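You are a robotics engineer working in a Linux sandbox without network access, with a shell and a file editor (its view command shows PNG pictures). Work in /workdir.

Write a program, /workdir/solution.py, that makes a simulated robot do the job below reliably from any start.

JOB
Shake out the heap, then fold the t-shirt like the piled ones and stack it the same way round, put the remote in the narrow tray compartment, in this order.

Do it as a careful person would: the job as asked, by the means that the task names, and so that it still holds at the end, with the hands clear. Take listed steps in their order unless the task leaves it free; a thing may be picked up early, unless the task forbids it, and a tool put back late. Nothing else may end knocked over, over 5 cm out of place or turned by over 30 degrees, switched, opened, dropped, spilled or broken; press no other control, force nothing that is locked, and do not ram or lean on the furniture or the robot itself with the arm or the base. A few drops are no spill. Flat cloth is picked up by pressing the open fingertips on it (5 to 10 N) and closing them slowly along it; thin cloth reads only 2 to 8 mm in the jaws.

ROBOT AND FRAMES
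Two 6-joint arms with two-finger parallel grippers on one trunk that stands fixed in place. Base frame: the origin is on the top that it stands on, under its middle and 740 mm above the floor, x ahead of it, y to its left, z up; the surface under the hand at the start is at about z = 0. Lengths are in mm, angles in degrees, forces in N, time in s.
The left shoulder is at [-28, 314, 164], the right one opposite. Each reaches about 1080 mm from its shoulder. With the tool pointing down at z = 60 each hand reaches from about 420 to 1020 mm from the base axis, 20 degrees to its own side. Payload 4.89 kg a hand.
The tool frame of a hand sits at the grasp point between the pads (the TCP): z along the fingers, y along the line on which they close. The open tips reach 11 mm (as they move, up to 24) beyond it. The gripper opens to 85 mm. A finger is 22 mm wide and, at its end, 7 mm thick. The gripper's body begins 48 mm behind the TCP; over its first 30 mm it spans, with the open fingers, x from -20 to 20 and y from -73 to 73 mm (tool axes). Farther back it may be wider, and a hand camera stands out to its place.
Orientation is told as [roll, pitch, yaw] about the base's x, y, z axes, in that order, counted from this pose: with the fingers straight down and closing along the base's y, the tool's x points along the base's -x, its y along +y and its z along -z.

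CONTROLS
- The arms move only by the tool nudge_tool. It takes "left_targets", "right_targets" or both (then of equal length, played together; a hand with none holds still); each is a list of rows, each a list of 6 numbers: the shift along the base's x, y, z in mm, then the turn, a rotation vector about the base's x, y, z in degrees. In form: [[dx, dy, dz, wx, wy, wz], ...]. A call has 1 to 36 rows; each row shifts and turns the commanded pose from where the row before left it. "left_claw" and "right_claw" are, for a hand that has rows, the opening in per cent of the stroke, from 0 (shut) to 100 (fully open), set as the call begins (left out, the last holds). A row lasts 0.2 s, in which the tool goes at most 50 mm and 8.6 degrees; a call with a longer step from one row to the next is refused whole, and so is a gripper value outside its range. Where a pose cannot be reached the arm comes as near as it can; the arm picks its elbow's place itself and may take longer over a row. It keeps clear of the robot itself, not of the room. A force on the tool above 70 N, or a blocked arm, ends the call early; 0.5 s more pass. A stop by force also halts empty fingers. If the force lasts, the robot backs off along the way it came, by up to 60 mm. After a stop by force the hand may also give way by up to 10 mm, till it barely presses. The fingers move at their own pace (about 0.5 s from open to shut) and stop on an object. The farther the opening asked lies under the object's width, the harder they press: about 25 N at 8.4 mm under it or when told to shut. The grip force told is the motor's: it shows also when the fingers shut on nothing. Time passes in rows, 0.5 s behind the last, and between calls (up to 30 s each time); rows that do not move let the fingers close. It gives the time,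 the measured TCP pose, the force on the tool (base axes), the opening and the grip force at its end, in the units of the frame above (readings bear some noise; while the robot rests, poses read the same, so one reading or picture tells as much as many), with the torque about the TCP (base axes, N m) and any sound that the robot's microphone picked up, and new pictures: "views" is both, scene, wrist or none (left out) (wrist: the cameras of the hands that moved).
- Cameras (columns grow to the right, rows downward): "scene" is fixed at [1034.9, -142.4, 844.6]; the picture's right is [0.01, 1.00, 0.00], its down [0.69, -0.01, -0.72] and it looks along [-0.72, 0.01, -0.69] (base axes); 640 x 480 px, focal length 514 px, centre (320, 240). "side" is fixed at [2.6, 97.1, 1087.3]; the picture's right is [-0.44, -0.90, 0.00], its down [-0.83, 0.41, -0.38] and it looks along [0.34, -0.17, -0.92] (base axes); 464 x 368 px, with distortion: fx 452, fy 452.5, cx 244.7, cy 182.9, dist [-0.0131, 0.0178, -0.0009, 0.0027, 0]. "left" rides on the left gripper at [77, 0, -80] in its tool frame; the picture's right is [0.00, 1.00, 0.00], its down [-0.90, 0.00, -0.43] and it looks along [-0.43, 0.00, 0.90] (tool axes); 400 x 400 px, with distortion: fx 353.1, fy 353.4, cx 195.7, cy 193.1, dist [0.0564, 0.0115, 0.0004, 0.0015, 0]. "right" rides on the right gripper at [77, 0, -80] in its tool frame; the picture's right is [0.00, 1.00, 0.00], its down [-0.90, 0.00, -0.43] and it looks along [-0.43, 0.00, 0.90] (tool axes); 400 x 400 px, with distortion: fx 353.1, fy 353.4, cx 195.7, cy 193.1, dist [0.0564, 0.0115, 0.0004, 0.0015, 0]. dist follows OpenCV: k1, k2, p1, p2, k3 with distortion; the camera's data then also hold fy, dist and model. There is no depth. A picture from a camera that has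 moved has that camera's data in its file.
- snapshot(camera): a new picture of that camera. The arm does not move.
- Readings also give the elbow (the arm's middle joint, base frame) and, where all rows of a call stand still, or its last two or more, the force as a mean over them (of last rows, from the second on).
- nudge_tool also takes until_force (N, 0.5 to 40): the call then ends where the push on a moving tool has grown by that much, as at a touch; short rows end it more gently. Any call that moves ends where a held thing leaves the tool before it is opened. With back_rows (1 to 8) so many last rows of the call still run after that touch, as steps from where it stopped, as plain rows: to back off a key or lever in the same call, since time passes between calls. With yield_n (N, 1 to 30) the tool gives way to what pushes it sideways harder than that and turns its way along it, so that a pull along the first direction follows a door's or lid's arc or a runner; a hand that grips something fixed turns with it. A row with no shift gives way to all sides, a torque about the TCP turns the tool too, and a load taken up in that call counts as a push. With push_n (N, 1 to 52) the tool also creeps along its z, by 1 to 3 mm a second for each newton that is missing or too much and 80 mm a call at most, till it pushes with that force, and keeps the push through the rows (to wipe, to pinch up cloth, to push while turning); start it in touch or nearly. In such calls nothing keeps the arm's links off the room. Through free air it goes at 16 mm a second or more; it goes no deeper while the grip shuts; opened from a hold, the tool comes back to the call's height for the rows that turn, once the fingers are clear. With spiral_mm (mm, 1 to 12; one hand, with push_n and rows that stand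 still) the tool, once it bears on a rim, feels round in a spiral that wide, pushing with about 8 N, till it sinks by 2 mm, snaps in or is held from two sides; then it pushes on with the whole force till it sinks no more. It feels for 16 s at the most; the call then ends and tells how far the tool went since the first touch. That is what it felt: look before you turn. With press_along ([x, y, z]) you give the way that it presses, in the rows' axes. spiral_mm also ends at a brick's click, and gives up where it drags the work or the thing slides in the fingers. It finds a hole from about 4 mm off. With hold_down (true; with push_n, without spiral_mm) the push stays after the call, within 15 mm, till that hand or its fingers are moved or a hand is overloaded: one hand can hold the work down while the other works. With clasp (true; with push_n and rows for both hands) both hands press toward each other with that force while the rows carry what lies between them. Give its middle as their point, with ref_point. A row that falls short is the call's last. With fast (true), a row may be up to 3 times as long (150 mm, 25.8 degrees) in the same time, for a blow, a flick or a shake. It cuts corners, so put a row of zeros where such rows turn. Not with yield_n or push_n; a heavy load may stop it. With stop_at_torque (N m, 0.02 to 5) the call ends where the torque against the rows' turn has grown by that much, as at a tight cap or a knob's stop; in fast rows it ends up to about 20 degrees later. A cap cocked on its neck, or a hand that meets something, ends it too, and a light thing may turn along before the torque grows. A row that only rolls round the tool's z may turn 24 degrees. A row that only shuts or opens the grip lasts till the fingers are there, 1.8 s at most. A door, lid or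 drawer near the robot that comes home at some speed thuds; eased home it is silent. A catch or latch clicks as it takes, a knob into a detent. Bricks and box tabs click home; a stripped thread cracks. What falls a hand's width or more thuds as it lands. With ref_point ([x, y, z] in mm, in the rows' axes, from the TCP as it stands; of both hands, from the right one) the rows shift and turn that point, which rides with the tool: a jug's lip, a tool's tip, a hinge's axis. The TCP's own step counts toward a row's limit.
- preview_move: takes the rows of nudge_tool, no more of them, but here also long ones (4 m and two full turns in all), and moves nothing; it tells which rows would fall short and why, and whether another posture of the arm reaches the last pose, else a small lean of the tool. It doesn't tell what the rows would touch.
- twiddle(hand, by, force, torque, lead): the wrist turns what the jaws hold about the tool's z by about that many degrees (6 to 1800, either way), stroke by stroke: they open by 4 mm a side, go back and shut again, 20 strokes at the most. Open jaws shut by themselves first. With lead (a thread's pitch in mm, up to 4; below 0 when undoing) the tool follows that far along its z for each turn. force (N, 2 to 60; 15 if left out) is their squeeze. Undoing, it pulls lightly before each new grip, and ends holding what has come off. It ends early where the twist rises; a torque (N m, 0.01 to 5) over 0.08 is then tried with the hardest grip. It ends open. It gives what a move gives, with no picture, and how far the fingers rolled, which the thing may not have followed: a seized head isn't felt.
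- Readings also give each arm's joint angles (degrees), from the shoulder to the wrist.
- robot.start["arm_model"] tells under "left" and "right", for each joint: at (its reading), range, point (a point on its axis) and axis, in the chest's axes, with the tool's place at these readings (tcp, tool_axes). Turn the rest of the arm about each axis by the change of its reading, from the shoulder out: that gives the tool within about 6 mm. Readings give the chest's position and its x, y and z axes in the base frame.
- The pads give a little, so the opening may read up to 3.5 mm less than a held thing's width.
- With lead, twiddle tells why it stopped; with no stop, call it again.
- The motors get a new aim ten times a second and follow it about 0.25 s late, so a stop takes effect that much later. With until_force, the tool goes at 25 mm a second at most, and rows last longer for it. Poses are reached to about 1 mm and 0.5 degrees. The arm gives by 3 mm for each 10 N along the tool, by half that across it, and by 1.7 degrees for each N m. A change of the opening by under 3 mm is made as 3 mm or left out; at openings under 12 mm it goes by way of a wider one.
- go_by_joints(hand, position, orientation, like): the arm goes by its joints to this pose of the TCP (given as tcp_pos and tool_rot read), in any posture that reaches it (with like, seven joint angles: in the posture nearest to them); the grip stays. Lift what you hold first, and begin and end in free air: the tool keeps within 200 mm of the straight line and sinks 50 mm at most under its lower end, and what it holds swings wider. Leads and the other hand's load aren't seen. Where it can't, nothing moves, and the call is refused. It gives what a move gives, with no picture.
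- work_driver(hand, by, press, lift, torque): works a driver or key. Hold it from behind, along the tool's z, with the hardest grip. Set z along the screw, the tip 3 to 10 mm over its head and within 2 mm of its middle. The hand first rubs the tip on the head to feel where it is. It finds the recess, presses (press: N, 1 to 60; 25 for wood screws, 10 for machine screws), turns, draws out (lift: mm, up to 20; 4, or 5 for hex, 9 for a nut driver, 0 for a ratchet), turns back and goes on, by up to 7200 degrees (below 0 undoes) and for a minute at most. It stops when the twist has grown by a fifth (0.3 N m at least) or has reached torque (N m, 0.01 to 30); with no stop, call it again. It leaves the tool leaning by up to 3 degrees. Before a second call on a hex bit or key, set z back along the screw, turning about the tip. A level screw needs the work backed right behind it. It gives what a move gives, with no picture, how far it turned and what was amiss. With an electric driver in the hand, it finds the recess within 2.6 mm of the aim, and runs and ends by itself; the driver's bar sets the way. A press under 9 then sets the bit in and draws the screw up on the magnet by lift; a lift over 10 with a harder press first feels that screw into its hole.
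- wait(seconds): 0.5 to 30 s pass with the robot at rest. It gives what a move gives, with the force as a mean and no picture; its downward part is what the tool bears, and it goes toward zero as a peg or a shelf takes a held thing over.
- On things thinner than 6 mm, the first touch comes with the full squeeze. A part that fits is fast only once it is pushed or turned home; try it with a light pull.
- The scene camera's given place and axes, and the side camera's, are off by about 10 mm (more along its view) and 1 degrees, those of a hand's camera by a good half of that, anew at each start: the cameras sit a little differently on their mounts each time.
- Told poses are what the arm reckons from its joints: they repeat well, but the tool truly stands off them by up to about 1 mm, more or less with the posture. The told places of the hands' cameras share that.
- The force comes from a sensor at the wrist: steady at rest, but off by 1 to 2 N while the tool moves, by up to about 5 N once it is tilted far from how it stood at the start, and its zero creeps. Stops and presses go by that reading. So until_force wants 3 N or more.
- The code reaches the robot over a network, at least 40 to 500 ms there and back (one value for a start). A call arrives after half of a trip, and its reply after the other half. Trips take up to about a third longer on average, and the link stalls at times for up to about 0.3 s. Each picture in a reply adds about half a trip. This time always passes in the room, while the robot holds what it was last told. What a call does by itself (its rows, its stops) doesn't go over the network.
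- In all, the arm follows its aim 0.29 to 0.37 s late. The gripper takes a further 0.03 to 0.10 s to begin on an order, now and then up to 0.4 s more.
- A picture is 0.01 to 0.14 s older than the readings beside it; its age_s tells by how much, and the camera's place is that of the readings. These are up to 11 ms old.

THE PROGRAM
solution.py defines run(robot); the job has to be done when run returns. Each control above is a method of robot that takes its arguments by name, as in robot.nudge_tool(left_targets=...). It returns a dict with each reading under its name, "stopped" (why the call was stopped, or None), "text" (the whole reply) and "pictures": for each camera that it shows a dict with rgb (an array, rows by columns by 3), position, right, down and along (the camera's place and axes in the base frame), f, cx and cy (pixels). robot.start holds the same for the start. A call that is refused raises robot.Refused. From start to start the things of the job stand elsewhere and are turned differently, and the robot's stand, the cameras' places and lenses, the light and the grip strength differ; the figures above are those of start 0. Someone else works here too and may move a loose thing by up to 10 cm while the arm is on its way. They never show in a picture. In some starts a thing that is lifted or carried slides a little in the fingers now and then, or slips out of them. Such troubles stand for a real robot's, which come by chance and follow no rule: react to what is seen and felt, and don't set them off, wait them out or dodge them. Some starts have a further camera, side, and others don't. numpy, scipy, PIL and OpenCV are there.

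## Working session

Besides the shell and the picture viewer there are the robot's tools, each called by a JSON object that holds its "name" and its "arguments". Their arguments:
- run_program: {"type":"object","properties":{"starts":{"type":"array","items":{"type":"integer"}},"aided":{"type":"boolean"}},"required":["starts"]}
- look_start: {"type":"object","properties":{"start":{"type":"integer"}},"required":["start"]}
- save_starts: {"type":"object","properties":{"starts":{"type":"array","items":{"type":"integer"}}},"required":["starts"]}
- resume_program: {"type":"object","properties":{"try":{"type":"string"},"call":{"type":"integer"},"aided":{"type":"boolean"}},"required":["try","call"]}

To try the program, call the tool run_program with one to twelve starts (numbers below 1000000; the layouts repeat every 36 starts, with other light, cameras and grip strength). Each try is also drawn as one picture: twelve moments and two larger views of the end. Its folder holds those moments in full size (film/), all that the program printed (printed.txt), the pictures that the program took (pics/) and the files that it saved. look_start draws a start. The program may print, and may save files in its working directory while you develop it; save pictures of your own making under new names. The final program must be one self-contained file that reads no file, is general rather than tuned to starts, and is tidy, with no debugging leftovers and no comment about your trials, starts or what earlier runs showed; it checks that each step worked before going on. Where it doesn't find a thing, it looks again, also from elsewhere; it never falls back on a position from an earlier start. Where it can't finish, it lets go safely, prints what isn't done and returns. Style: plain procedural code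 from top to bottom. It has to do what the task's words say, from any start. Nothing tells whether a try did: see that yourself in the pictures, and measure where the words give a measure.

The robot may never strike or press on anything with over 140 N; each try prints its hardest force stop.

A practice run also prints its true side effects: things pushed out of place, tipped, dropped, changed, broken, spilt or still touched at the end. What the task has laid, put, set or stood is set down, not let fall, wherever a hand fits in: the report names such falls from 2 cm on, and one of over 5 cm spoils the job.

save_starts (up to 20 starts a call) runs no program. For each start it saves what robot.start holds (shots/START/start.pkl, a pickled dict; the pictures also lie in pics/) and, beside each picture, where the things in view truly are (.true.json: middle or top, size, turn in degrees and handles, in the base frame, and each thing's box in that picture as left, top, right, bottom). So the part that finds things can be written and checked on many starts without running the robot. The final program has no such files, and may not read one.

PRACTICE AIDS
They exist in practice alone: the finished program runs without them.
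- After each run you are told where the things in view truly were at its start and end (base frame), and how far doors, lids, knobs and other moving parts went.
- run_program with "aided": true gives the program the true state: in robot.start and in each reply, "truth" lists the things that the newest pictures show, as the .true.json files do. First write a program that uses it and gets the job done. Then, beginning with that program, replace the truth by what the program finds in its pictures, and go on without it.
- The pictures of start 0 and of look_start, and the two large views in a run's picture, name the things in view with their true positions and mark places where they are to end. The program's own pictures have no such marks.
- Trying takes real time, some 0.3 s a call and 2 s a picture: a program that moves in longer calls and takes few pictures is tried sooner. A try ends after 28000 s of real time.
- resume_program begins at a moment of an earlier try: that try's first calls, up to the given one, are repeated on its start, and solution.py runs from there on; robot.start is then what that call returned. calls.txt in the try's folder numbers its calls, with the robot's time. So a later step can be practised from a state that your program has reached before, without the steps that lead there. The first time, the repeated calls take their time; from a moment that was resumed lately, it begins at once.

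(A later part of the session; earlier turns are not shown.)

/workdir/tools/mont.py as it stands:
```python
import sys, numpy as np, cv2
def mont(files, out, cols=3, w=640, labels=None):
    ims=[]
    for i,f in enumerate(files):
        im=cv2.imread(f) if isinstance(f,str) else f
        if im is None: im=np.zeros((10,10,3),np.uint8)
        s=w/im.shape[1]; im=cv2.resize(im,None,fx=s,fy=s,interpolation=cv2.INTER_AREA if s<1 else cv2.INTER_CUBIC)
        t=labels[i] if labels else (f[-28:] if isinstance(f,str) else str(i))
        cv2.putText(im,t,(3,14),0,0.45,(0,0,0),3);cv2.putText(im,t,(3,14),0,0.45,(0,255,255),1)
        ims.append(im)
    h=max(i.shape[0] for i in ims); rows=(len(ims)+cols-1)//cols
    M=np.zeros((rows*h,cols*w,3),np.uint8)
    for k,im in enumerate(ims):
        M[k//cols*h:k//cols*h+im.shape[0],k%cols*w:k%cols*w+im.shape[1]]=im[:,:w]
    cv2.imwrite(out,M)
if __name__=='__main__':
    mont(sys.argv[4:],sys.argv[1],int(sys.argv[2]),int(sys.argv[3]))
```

View /workdir/viz/m0.png

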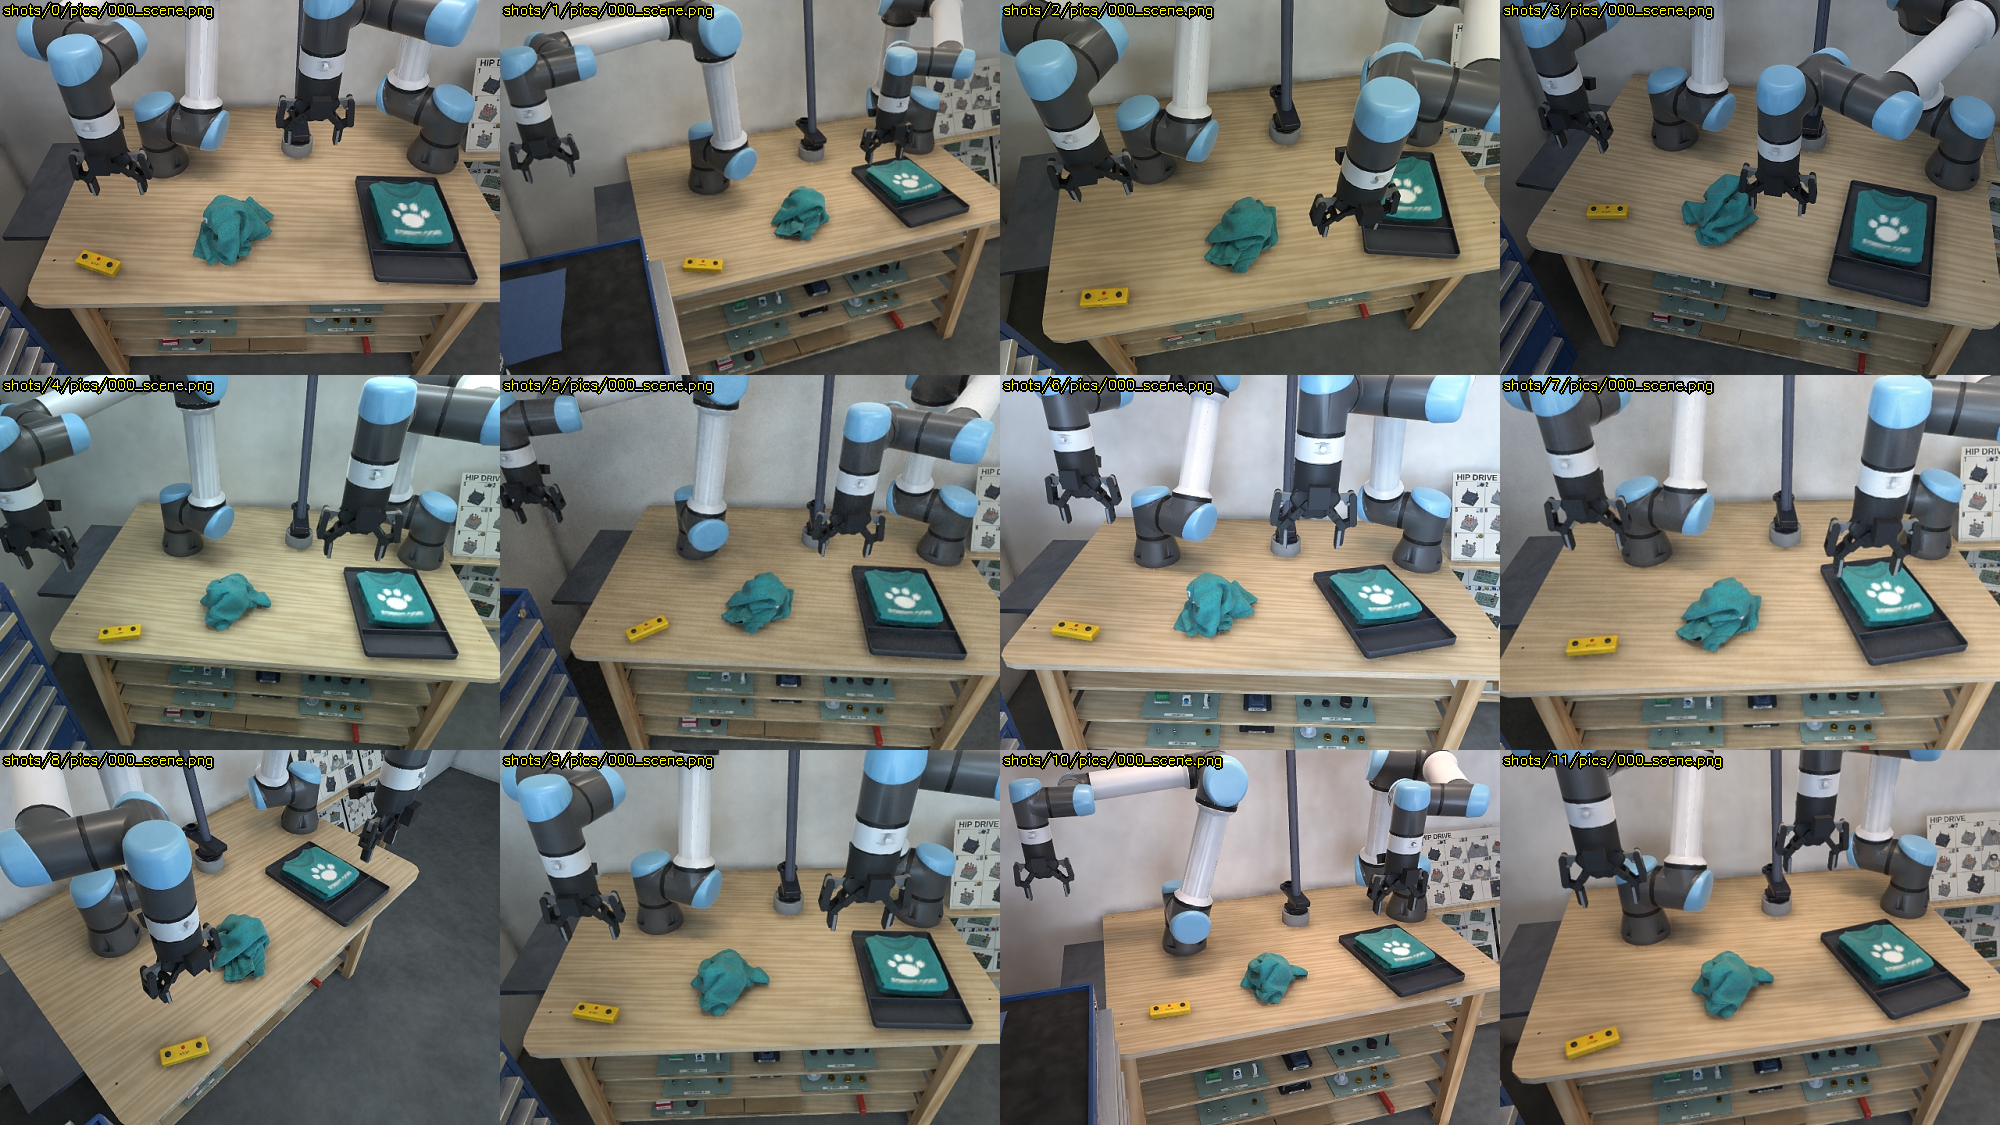

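```bash
cd /workdir; python3 tools/mont.py viz/s0.png 6 330 $(for i in $(seq 0 35); do echo shots/$i/pics/000_side.png; done); python3 - <<'E'
import json,pickle,numpy as np
for i in range(36):
    d=pickle.load(open(f'shots/{i}/start.pkl','rb'))
    t=[t for t in json.load(open(f'shots/{i}/pics/000_scene.true.json'))['things'] if 'teal' in t['name']]
    p=d['pictures']
    print(i,d['left_tcp_pos'],d['left_tool_rot'],d['right_tcp_pos'],d['right_tool_rot'],d['chest position'],d['arm_model']['left']['point'][0],d['arm_model']['right']['point'][0], p['side']['position'].round(), p['side']['rgb'].shape,p['side']['f'], p['scene']['f'],p['left']['f'],p['left']['rgb'].shape, 'dist' in p['scene'])
E
```

```text
0 [387.4, -27.4, 339.6] [0.1, 0.0, 0.1] [457.9, -413.0, 276.5] [0.0, 0.0, 0.0] [-0.0, 0.2, 164.1] [60.0, 420.0, 0.0] [60.0, -420.0, 0.0] [   3.   97. 1087.] (368, 464, 3) 452.0 514.2 353.1 (400, 400, 3) False
1 [474.7, -5.4, 263.4] [0.0, 0.0, 0.0] [396.6, -867.4, 335.8] [-0.1, 0.0, 0.0] [-0.1, 0.0, 163.9] [60.0, 420.0, 0.0] [60.0, -420.0, 0.0] [ 348. -655. 1193.] (368, 464, 3) 370.4 607.7 353.1 (400, 400, 3) False
2 [560.6, -29.4, 317.0] [0.0, 0.0, 0.0] [412.0, -462.5, 327.7] [0.0, 0.1, 0.1] [0.3, 0.1, 163.8] [60.0, 420.0, 0.0] [60.0, -420.0, 0.0] [ 140.  167. 1081.] (368, 464, 3) 493.2 541.6 353.1 (400, 400, 3) False
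3 [560.9, -5.9, 302.3] [0.0, 0.1, 0.0] [504.9, -434.8, 341.1] [0.0, 0.0, 0.0] [-0.1, -0.0, 163.8] [60.0, 420.0, 0.0] [60.0, -420.0, 0.0] [ 191.   69. 1098.] (368, 464, 3) 339.8 659.4 353.1 (400, 400, 3) False
4 [557.6, 61.5, 360.0] [0.0, 0.0, 0.0] [554.4, -569.6, 284.9] [0.0, -0.1, -0.1] [-0.0, -0.1, 164.1] [60.0, 420.0, 0.0] [60.0, -420.0, 0.0] [ 278.  -30. 1157.] (368, 464, 3) 427.1 468.8 353.1 (400, 400, 3) False
5 [474.6, -9.5, 288.1] [0.0, 0.0, 0.0] [351.9, -750.3, 278.4] [-0.1, 0.0, 0.0] [0.3, 0.0, 164.2] [60.0, 420.0, 0.0] [60.0, -420.0, 0.0] [ 702. -310. 1130.] (368, 464, 3) 343.5 481.4 353.1 (400, 400, 3) False
6 [561.4, 1.7, 326.1] [-0.1, 0.0, 0.0] [419.4, -455.4, 299.8] [0.0, 0.0, 0.0] [-0.1, 0.0, 164.1] [60.0, 420.0, 0.0] [60.0, -420.0, 0.0] [ 215. -401. 1105.] (368, 464, 3) 379.1 520.1 353.1 (400, 400, 3) False
7 [557.2, 68.2, 303.5] [0.0, 0.0, 0.0] [436.8, -416.5, 289.1] [0.0, 0.0, 0.0] [0.2, -0.2, 164.1] [60.0, 420.0, 0.0] [60.0, -420.0, 0.0] [ 117.  177. 1056.] (368, 464, 3) 471.4 544.5 353.1 (400, 400, 3) False
8 [559.9, 37.8, 342.2] [0.0, 0.0, 0.0] [503.5, -459.1, 288.3] [0.0, 0.1, 0.0] [-0.3, -0.0, 163.9] [60.0, 420.0, 0.0] [60.0, -420.0, 0.0] [ 107. -109. 1102.] (368, 464, 3) 418.6 471.1 353.1 (400, 400, 3) False
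9 [560.2, 42.0, 365.7] [0.2, 0.0, 0.2] [476.4, -458.8, 289.2] [0.0, 0.0, 0.0] [-0.1, -0.0, 164.0] [60.0, 420.0, 0.0] [60.0, -420.0, 0.0] [ 202. -145. 1147.] (368, 464, 3) 400.8 514.3 353.1 (400, 400, 3) False
10 [559.6, 41.5, 313.0] [0.0, 0.1, 0.0] [193.9, -791.6, 295.4] [0.1, 0.0, 0.0] [0.1, -0.0, 164.1] [60.0, 420.0, 0.0] [60.0, -420.0, 0.0] [ 170. -347. 1570.] (368, 464, 3) 515.0 638.5 353.1 (400, 400, 3) False
11 [387.3, -33.8, 343.5] [-0.1, -0.1, -0.1] [424.0, -432.5, 325.5] [0.0, 0.0, 0.0] [-0.0, -0.1, 163.9] [60.0, 420.0, 0.0] [60.0, -420.0, 0.0] [ 507.   19. 1146.] (368, 464, 3) 331.7 525.8 353.1 (400, 400, 3) False
12 [474.4, -13.2, 285.2] [-0.1, -0.1, 0.0] [475.3, -392.6, 318.4] [-0.2, 0.0, 0.0] [0.0, 0.0, 163.9] [60.0, 420.0, 0.0] [60.0, -420.0, 0.0] [ 214.  -16. 1130.] (368, 464, 3) 473.4 659.4 353.1 (400, 400, 3) False
13 [474.7, -8.6, 285.4] [0.0, 0.0, 0.0] [456.7, -541.5, 313.6] [0.0, -0.1, -0.1] [-0.1, -0.2, 163.9] [60.0, 420.0, 0.0] [60.0, -420.0, 0.0] [  76. -201. 1114.] (368, 464, 3) 417.9 519.8 353.1 (400, 400, 3) False
14 [631.3, 48.0, 283.1] [0.0, 0.0, 0.0] [621.8, -506.8, 302.6] [0.0, -0.1, 0.0] [0.0, -0.1, 163.8] [60.0, 420.0, 0.0] [60.0, -420.0, 0.0] [ 316. -364. 1084.] (368, 464, 3) 335.0 512.3 353.1 (400, 400, 3) False
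15 [560.2, -30.8, 343.6] [0.0, 0.0, 0.0] [497.3, -416.4, 363.5] [0.0, 0.0, 0.0] [-0.1, 0.3, 164.0] [60.0, 420.0, 0.0] [60.0, -420.0, 0.0] [ 274. -117. 1143.] (368, 464, 3) 420.1 659.4 353.1 (400, 400, 3) False
16 [388.6, 8.6, 366.1] [0.0, 0.0, 0.0] [347.6, -759.5, 277.1] [0.0, 0.0, -0.1] [0.2, -0.1, 164.0] [60.0, 420.0, 0.0] [60.0, -420.0, 0.0] [ 527.  226. 1476.] (368, 464, 3) 515.0 468.9 353.1 (400, 400, 3) False
17 [558.8, 50.5, 329.5] [0.0, 0.0, 0.0] [343.8, -746.7, 284.4] [-0.2, -0.1, 0.0] [-0.0, 0.0, 164.1] [60.0, 420.0, 0.0] [60.0, -420.0, 0.0] [ 154.   63. 1172.] (368, 464, 3) 460.2 472.9 353.1 (400, 400, 3) False
18 [473.6, 27.8, 296.9] [-0.1, -0.1, 0.0] [383.7, -878.9, 295.9] [0.0, 0.0, 0.0] [-0.2, 0.1, 163.9] [60.0, 420.0, 0.0] [60.0, -420.0, 0.0] [ 289. -599. 1566.] (368, 464, 3) 515.0 438.6 353.1 (400, 400, 3) False
19 [560.4, 29.1, 314.9] [0.0, 0.0, 0.0] [395.1, -871.1, 305.1] [0.0, 0.0, 0.0] [-0.1, 0.1, 164.0] [60.0, 420.0, 0.0] [60.0, -420.0, 0.0] [ 222. -225. 1252.] (368, 464, 3) 435.0 505.2 353.1 (400, 400, 3) False
20 [559.1, -48.6, 312.0] [0.0, 0.0, 0.1] [385.6, -872.9, 291.7] [0.0, 0.0, 0.0] [-0.1, 0.0, 164.0] [60.0, 420.0, 0.0] [60.0, -420.0, 0.0] [ 232. -327. 1263.] (368, 464, 3) 434.0 567.7 353.1 (400, 400, 3) False
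21 [627.2, 69.0, 290.7] [0.0, 0.0, 0.0] [429.8, -482.6, 294.4] [0.0, 0.0, 0.0] [0.2, 0.0, 163.9] [60.0, 420.0, 0.0] [60.0, -420.0, 0.0] [  78. -141. 1073.] (368, 464, 3) 444.5 480.4 353.1 (400, 400, 3) False
22 [388.4, 8.2, 365.1] [0.0, 0.0, 0.0] [387.3, -450.3, 291.8] [-0.1, 0.0, 0.1] [-0.0, 0.0, 164.1] [60.0, 420.0, 0.0] [60.0, -420.0, 0.0] [ 124.   47. 1107.] (368, 464, 3) 459.2 549.9 353.1 (400, 400, 3) False
23 [560.3, 31.6, 308.1] [0.0, 0.0, 0.0] [426.7, -453.5, 304.4] [0.0, 0.1, 0.1] [-0.0, 0.0, 163.9] [60.0, 420.0, 0.0] [60.0, -420.0, 0.0] [ -16.  -26. 1037.] (368, 464, 3) 465.0 659.4 353.1 (400, 400, 3) False
24 [561.0, 2.7, 314.9] [0.0, 0.0, 0.0] [348.0, -752.7, 297.5] [0.0, 0.0, -0.1] [-0.1, 0.2, 164.1] [60.0, 420.0, 0.0] [60.0, -420.0, 0.0] [ 262. -206. 1207.] (368, 464, 3) 493.6 504.6 353.1 (400, 400, 3) False
25 [560.6, -12.4, 337.9] [0.0, 0.0, 0.0] [356.5, -745.0, 279.7] [0.0, -0.1, 0.0] [0.1, -0.0, 164.1] [60.0, 420.0, 0.0] [60.0, -420.0, 0.0] [ 255. -531. 1148.] (368, 464, 3) 412.5 585.1 353.1 (400, 400, 3) False
26 [559.4, 37.3, 367.6] [0.0, 0.0, 0.0] [422.9, -430.7, 367.1] [0.1, 0.0, -0.1] [-0.0, 0.0, 164.0] [60.0, 420.0, 0.0] [60.0, -420.0, 0.0] [ 151.  118. 1112.] (368, 464, 3) 383.8 514.9 353.1 (400, 400, 3) False
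27 [560.2, -39.1, 325.5] [0.0, 0.0, 0.1] [382.8, -872.6, 318.7] [0.0, 0.0, 0.0] [0.0, 0.0, 164.0] [60.0, 420.0, 0.0] [60.0, -420.0, 0.0] [ 266. -696. 1169.] (368, 464, 3) 410.2 460.8 353.1 (400, 400, 3) False
28 [560.8, 15.1, 312.6] [0.0, 0.0, -0.1] [380.6, -880.1, 281.6] [-0.1, 0.0, 0.0] [-0.1, 0.0, 163.9] [60.0, 420.0, 0.0] [60.0, -420.0, 0.0] [ 600. -505. 1191.] (368, 464, 3) 389.5 453.3 353.1 (400, 400, 3) False
29 [556.9, 63.7, 337.3] [0.3, 0.1, -0.4] [569.5, -520.8, 363.5] [0.0, 0.0, 0.0] [-0.1, 0.0, 164.1] [60.0, 420.0, 0.0] [60.0, -420.0, 0.0] [ 117. -287. 1088.] (368, 464, 3) 436.1 482.5 353.1 (400, 400, 3) False
30 [474.8, -12.2, 294.6] [0.1, 0.0, 0.1] [195.4, -794.5, 340.9] [0.0, 0.0, 0.0] [0.1, 0.0, 164.1] [60.0, 420.0, 0.0] [60.0, -420.0, 0.0] [ 609. -242. 1199.] (368, 464, 3) 317.4 635.7 353.1 (400, 400, 3) False
31 [557.5, 62.4, 366.7] [0.0, 0.0, 0.0] [408.2, -856.9, 342.0] [0.0, 0.0, 0.0] [-0.1, 0.0, 164.0] [60.0, 420.0, 0.0] [60.0, -420.0, 0.0] [ 302. -599. 1211.] (368, 464, 3) 383.2 495.0 353.1 (400, 400, 3) False
32 [559.4, 42.3, 322.5] [0.0, 0.0, 0.0] [398.6, -858.5, 301.1] [0.0, 0.0, 0.0] [-0.1, 0.0, 164.1] [60.0, 420.0, 0.0] [60.0, -420.0, 0.0] [  84.  -34. 1187.] (368, 464, 3) 381.1 455.0 353.1 (400, 400, 3) False
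33 [560.4, 30.4, 312.8] [0.0, 0.0, 0.0] [475.7, -532.4, 370.9] [0.0, 0.0, 0.0] [0.1, -0.1, 164.0] [60.0, 420.0, 0.0] [60.0, -420.0, 0.0] [ 245. -108. 1136.] (368, 464, 3) 380.9 593.1 353.1 (400, 400, 3) False
34 [386.3, -37.3, 327.3] [0.0, 0.0, 0.0] [380.2, -873.4, 276.0] [0.1, 0.1, -0.2] [0.0, 0.1, 163.9] [60.0, 420.0, 0.0] [60.0, -420.0, 0.0] [ 526.  -20. 1219.] (368, 464, 3) 500.8 463.0 353.1 (400, 400, 3) False
35 [388.5, -11.2, 365.0] [0.0, 0.0, 0.0] [486.3, -462.8, 285.3] [0.0, 0.0, 0.0] [0.0, 0.0, 163.9] [60.0, 420.0, 0.0] [60.0, -420.0, 0.0] [ 361.   96. 1520.] (368, 464, 3) 470.2 499.6 353.1 (400, 400, 3) False
```

View /workdir/viz/m1.png

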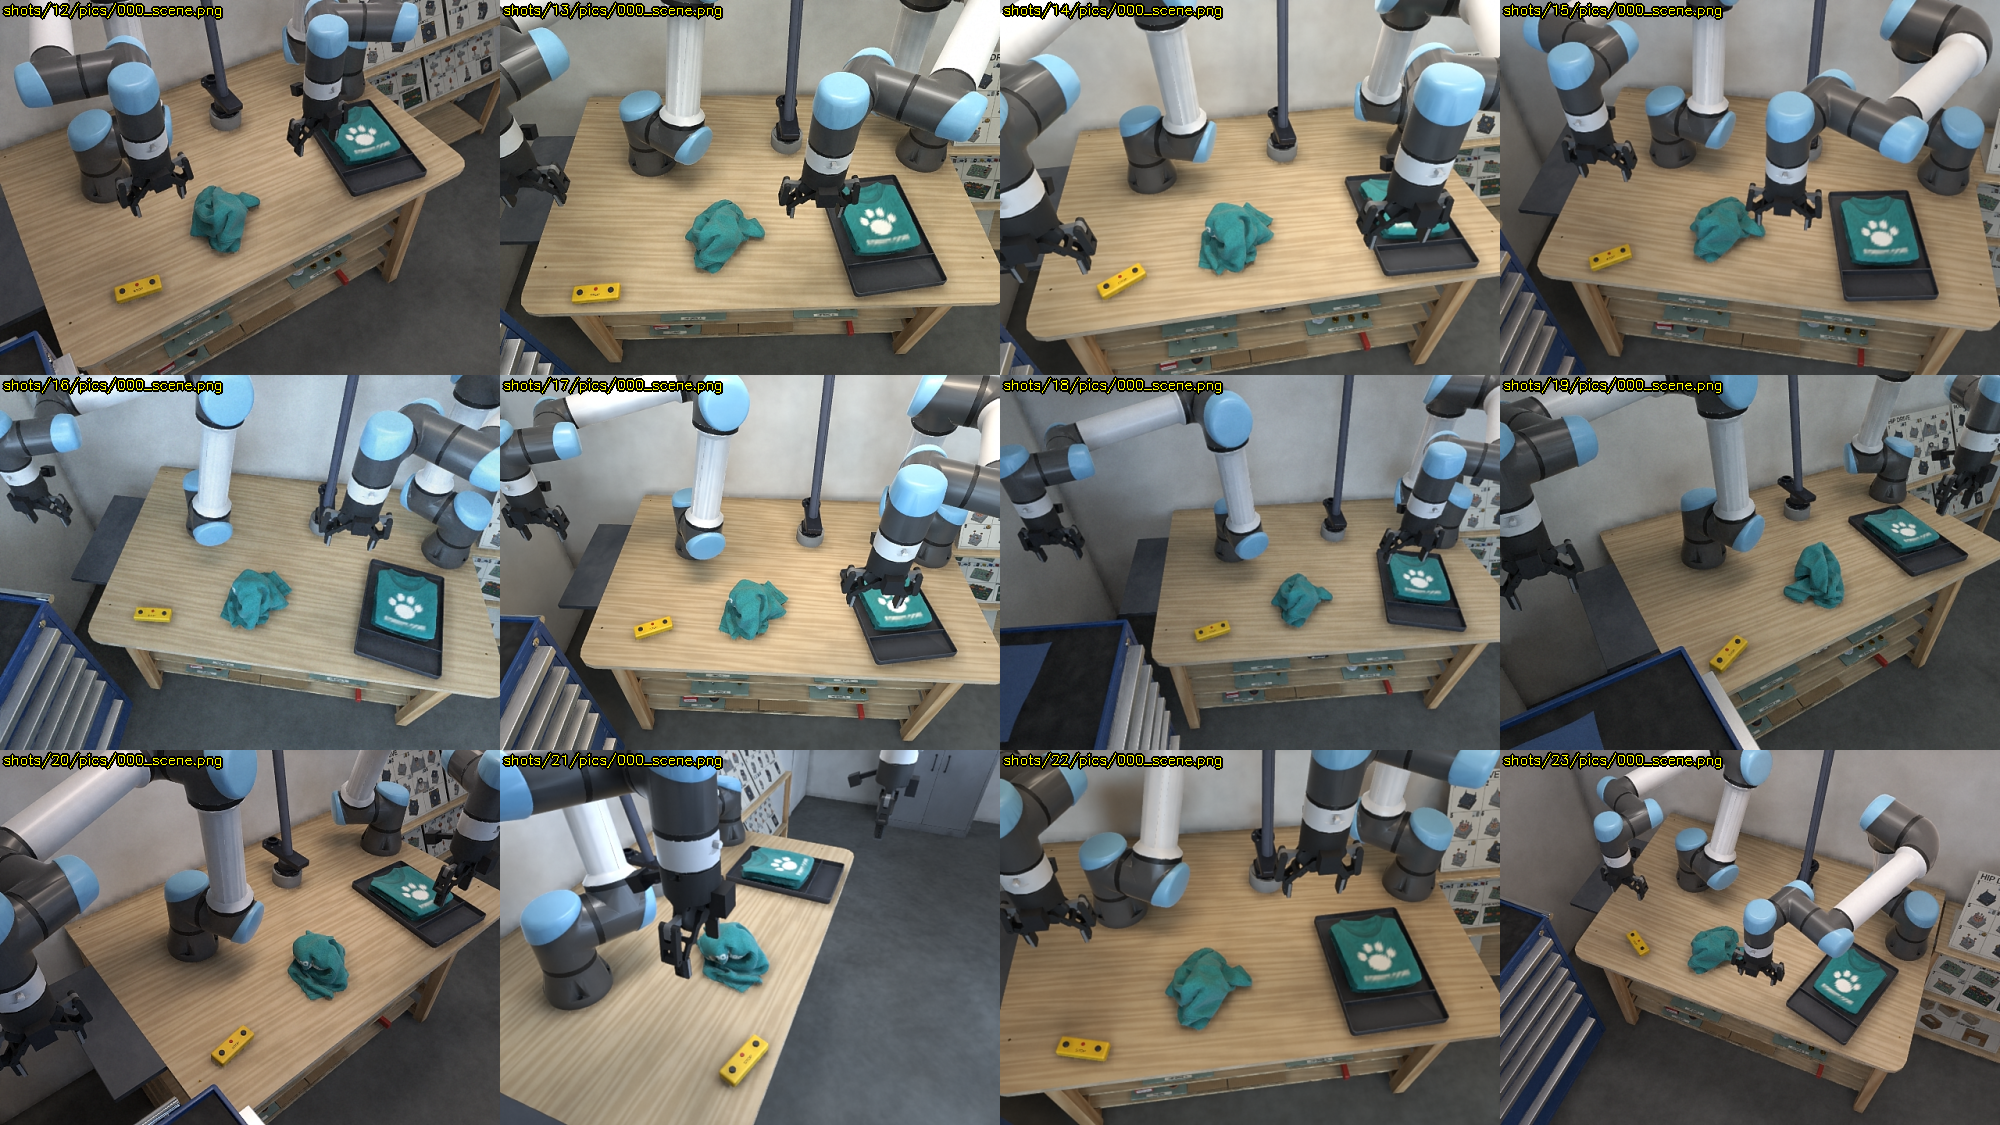

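View /workdir/viz/s0.png

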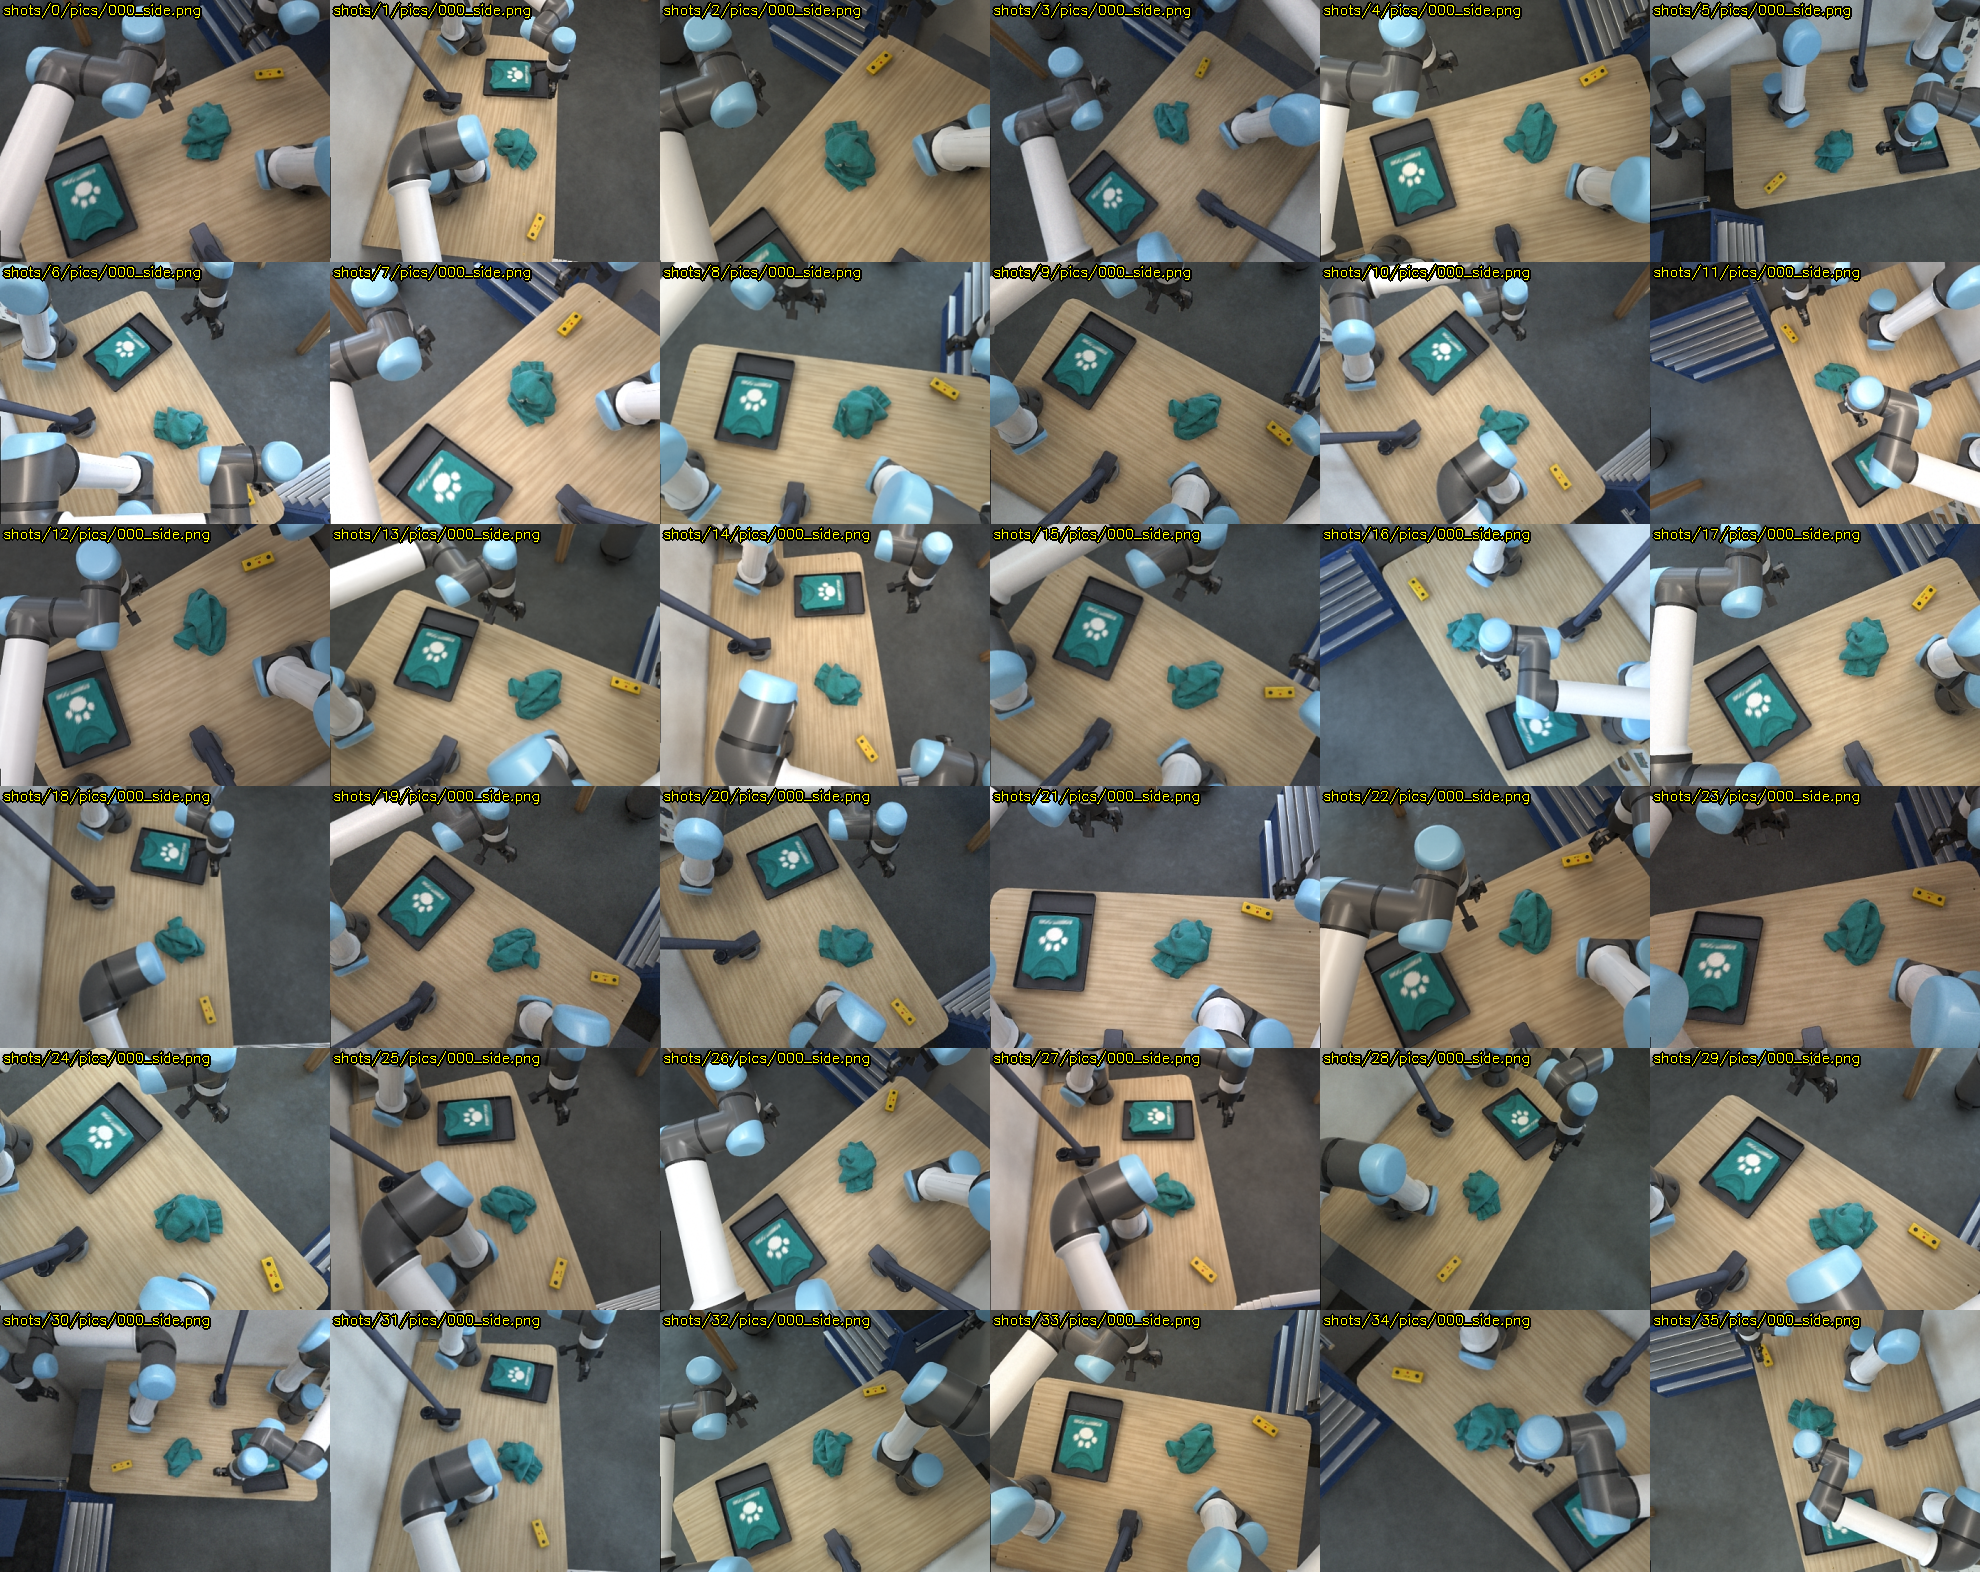

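```bash
cd /workdir; cat > tools/geo.py <<'E'
import numpy as np, cv2, json, pickle
def project(p, P):
    P=np.asarray(P,float); d=P-np.asarray(p['position'],float)
    x=d@np.asarray(p['right'],float); y=d@np.asarray(p['down'],float); z=d@np.asarray(p['along'],float)
    z=np.where(z<1,np.nan,z)
    x=x/z;y=y/z
    if p.get('dist') is not None:
        k1,k2,p1,p2,k3=p['dist']; r2=x*x+y*y; rad=1+k1*r2+k2*r2**2+k3*r2**3
        x,y=x*rad+2*p1*x*y+p2*(r2+2*x*x), y*rad+p1*(r2+2*y*y)+2*p2*x*y
    return np.stack([p['cx']+p['f']*x,p['cy']+p.get('fy',p['f'])*y],-1)
def ortho(p,x0=-300,x1=800,y0=-800,y1=600,z=0,s=1.5,grid=True):
    xs=np.arange(x0,x1,s);ys=np.arange(y0,y1,s)
    X,Y=np.meshgrid(xs,ys,indexing='ij')
    uv=np.nan_to_num(project(p,np.stack([X,Y,X*0+z],-1)),nan=-9).astype(np.float32)
    im=cv2.remap(p['rgb'],uv[...,0],uv[...,1],cv2.INTER_LINEAR)[...,::-1].copy()
    if grid:
        for x in range(int(np.ceil(x0/100))*100,x1,100):
            r=int((x-x0)/s); im[r]=(im[r]*0.6+100*0.4); cv2.putText(im,str(x),(2,r-2),0,0.4,(0,255,255),1)
        for y in range(int(np.ceil(y0/100))*100,y1,100):
            c=int((y-y0)/s); im[:,c]=(im[:,c]*0.6+100*0.4); cv2.putText(im,str(y),(c+2,im.shape[0]-4),0,0.4,(0,255,255),1)
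    return im
def load(png):
    p=json.load(open(png[:-4]+'.json')); p['rgb']=cv2.imread(png)[...,::-1].copy(); return p
E
python3 - <<'E'
import sys; sys.path.insert(0,'tools')
from geo import *; from mont import mont
mont([ortho(load(f'shots/{i}/pics/000_{c}.png')) for i,c in [(5,'side'),(30,'side'),(18,'scene'),(23,'scene')]],'viz/o.png',2,933)
for i in (0,1,3,4):
    print([t for t in json.load(open(f'shots/{i}/pics/000_scene.true.json'))['things'] if 'teal' in t['name']])
E
```

```text
[{'name': 'teal t-shirt', 'centre': [351.0, -204.0, 32.0], 'corners': [[455.0, -206.0, 11.0], [301.0, -90.0, 12.0], [242.0, -184.0, 5.0], [424.0, -301.0, 4.0]], 'top_z': 108.0, 'own_corners': [[436.0, -189.0, 2.0], [359.0, -208.0, 1.0], [303.0, -106.0, 1.0], [408.0, -278.0, 1.0]], 'lies_open': 0.2, 'neck': [261.0, -177.0, 2.0], 'box': [246, 249, 351, 340]}]
[{'name': 'teal t-shirt', 'centre': [353.0, -186.0, 32.0], 'corners': [[462.0, -206.0, 5.0], [280.0, -89.0, 4.0], [249.0, -184.0, 11.0], [403.0, -300.0, 12.0]], 'top_z': 108.0, 'own_corners': [[268.0, -201.0, 2.0], [345.0, -182.0, 1.0], [401.0, -284.0, 1.0], [296.0, -112.0, 1.0]], 'lies_open': 0.2, 'neck': [443.0, -213.0, 2.0], 'box': [346, 238, 422, 308]}]
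[{'name': 'teal t-shirt', 'centre': [349.0, -181.0, 32.0], 'corners': [[464.0, -211.0, 3.0], [350.0, -89.0, 6.0], [243.0, -164.0, 4.0], [352.0, -301.0, 5.0]], 'top_z': 109.0, 'own_corners': [[359.0, -138.0, 1.0], [378.0, -187.0, 2.0], [361.0, -294.0, 1.0], [295.0, -143.0, 1.0]], 'lies_open': 0.19, 'neck': [347.0, -216.0, 43.0], 'box': [232, 223, 332, 315]}]
[{'name': 'teal t-shirt', 'centre': [355.0, -209.0, 32.0], 'corners': [[461.0, -226.0, 4.0], [352.0, -90.0, 5.0], [240.0, -179.0, 3.0], [354.0, -301.0, 6.0]], 'top_z': 109.0, 'own_corners': [[345.0, -252.0, 1.0], [326.0, -203.0, 2.0], [343.0, -96.0, 1.0], [409.0, -247.0, 1.0]], 'lies_open': 0.19, 'neck': [357.0, -174.0, 43.0], 'box': [256, 253, 348, 328]}]
```

View /workdir/viz/o.png

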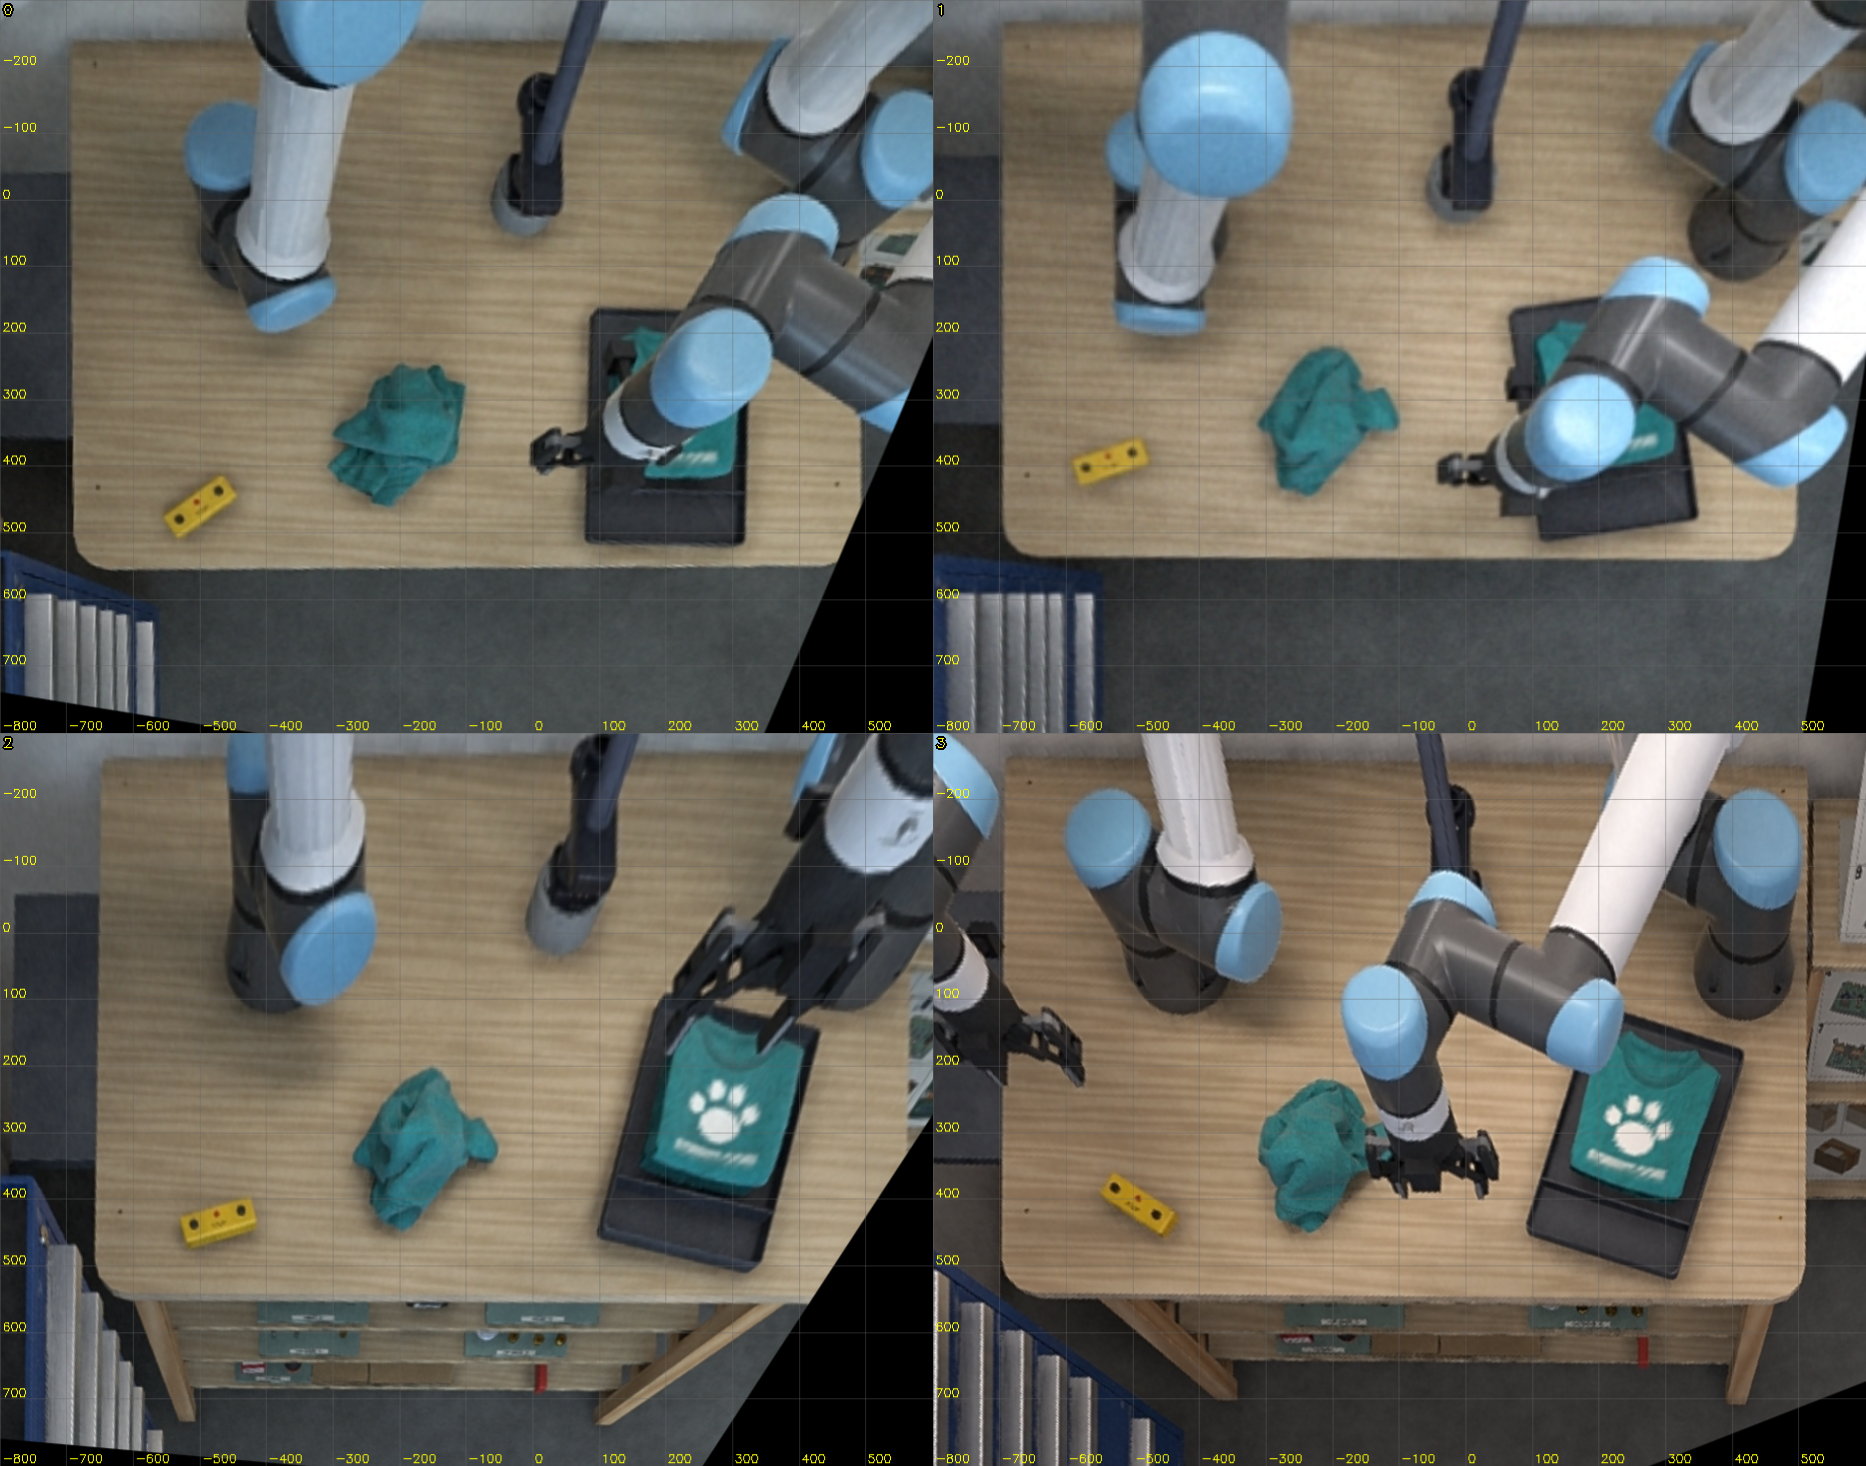

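```bash
cd /workdir; mkdir -p src; cat > src/base.py <<'E'
import time
import numpy as np
import cv2
from scipy.spatial.transform import Rotation, Slerp

DOWN = np.diag([-1.0, 1.0, -1.0])
S = {}

def tool(yaw=0.0, pitch=0.0, roll=0.0):
    return Rotation.from_euler("xyz", [roll, pitch, yaw], degrees=True).as_matrix() @ DOWN

def keep(reply):
    S["now"] = reply
    return reply

def pos(hand):
    return np.array(S["now"][hand + "_tcp_pos"], float)

def rot(hand):
    r = S["now"][hand + "_tool_rot"]
    return tool(r[2], r[1], r[0])

def rows_through(hand, poses):
    p0, r0 = pos(hand), rot(hand)
    rows = []
    for p, r in poses:
        turn = Rotation.from_matrix(r @ r0.T).as_rotvec(degrees=True)
        rows.append([float(v) for v in np.r_[np.asarray(p, float) - p0, turn]])
        p0, r0 = np.asarray(p, float), r
    return rows

def follow(paths, claws=None, **opt):
    n = max(len(p) for p in paths.values())
    paths = {h: p + [p[-1]] * (n - len(p)) for h, p in paths.items()}
    rows = {h: rows_through(h, p) for h, p in paths.items()}
    views = opt.pop("views", None)
    for i in range(0, n, 36):
        args = {h + "_targets": r[i:i + 36] for h, r in rows.items()}
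        if i == 0:
            args.update({h + "_claw": float(np.clip(c / 0.85, 0, 100)) for h, c in (claws or {}).items()})
        if views and i + 36 >= n:
            args["views"] = views
        reply = keep(S["robot"].nudge_tool(**args, **opt))
        if reply["stopped"]:
            print("stopped:", reply["stopped"])
            break
    return reply

def go(step=45.0, turn=8.0, claws=None, opt=None, **goals):
    """goals: hand=[(p, R), ...] waypoints, equal in number for both hands"""
    goals = {h: (g if isinstance(g, list) else [g]) for h, g in goals.items()}
    paths = {h: [] for h in goals}
    at = {h: (pos(h), rot(h)) for h in goals}
    for k in range(max(len(g) for g in goals.values())):
        legs = {}
        for h, g in goals.items():
            p, r = g[min(k, len(g) - 1)]
            p = at[h][0] if p is None else np.asarray(p, float)
            r = at[h][1] if r is None else r
            legs[h] = (p, r, Rotation.from_matrix(r @ at[h][1].T).as_rotvec(degrees=True))
        n = max(1, *[int(np.ceil(max(np.linalg.norm(p - at[h][0]) / step, np.linalg.norm(w) / turn))) for h, (p, r, w) in legs.items()])
        for h, (p, r, w) in legs.items():
            for i in range(1, n + 1):
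                paths[h].append((at[h][0] + (p - at[h][0]) * i / n, Rotation.from_rotvec(w * i / n, degrees=True).as_matrix() @ at[h][1]))
            at[h] = (p, r)
    return follow(paths, claws, **(opt or {}))

def still(hands, n=3, claws=None, **opt):
    return follow({h: [(pos(h), rot(h))] * n for h in hands}, claws, **opt)

def snap(cam):
    return S["robot"].snapshot(camera=cam)["pictures"][cam]

def show(tag=""):
    r = S["now"]
    print(tag, "t=%.1f wall=%.0f" % (r["t"], time.time() - S["t0"]), *["%s p=%s r=%s F=%s o=%.1f g=%.0f" % (h[0], r[h + "_tcp_pos"], r[h + "_tool_rot"], r[h + "_wrist_force"], r[h + "_opening"], r[h + "_grip_force"]) for h in ("left", "right")], sep=" | ")

def begin(robot):
    S["robot"], S["now"], S["t0"] = robot, robot.start, time.time()

def truth(reply):
    for t in reply.get("truth", []) if isinstance(reply.get("truth"), list) else reply.get("truth", {}).get("things", []):
        if "teal" in t["name"]:
            return t
E
cat > src/e1.py <<'E'

def run(robot):
    begin(robot)
    print(type(robot.start.get('truth')), truth(robot.start))
    go(left=([380, 250, 350], tool(0, 25)), right=([400, -200, 400], tool(0, 25)), opt=dict(views="wrist"))
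    show('look')
    go(left=([380, 350, 400], tool(0, 0)),right=([351, -204, 150], tool(0)))
    r = go(right=([351, -204, 60], None), opt=dict(views="both")); show('down')
    r = still(["right"], 4, claws={"right": 0}, views="both"); show('shut'); print(r['text'])
    r = go(right=([351, -204, 600], None), opt=dict(views="both")); show('up'); print(truth(r))
    r = still(["right"], 4); show('w')
    rows = [[0,0,-100,0,0,0],[0,0,0,0,0,0],[0,0,100,0,0,0],[0,0,0,0,0,0]]*3
    r = keep(robot.nudge_tool(right_targets=rows, fast=True, views="scene")); show('shaken'); print(truth(r))
    snap("side")
    r = go(right=[([520, -204, 350], None),([150,-204,40],None)], opt=dict(views="scene")); show('laid'); print(truth(r))
    still(["right"], 3, claws={"right": 85})
    r = go(right=([400, -200, 500], tool(0, 25)), opt=dict(views="both")); show('laid'); print(truth(r))
E
cat src/base.py src/e1.py > solution.py
```

```text
(no output)
```

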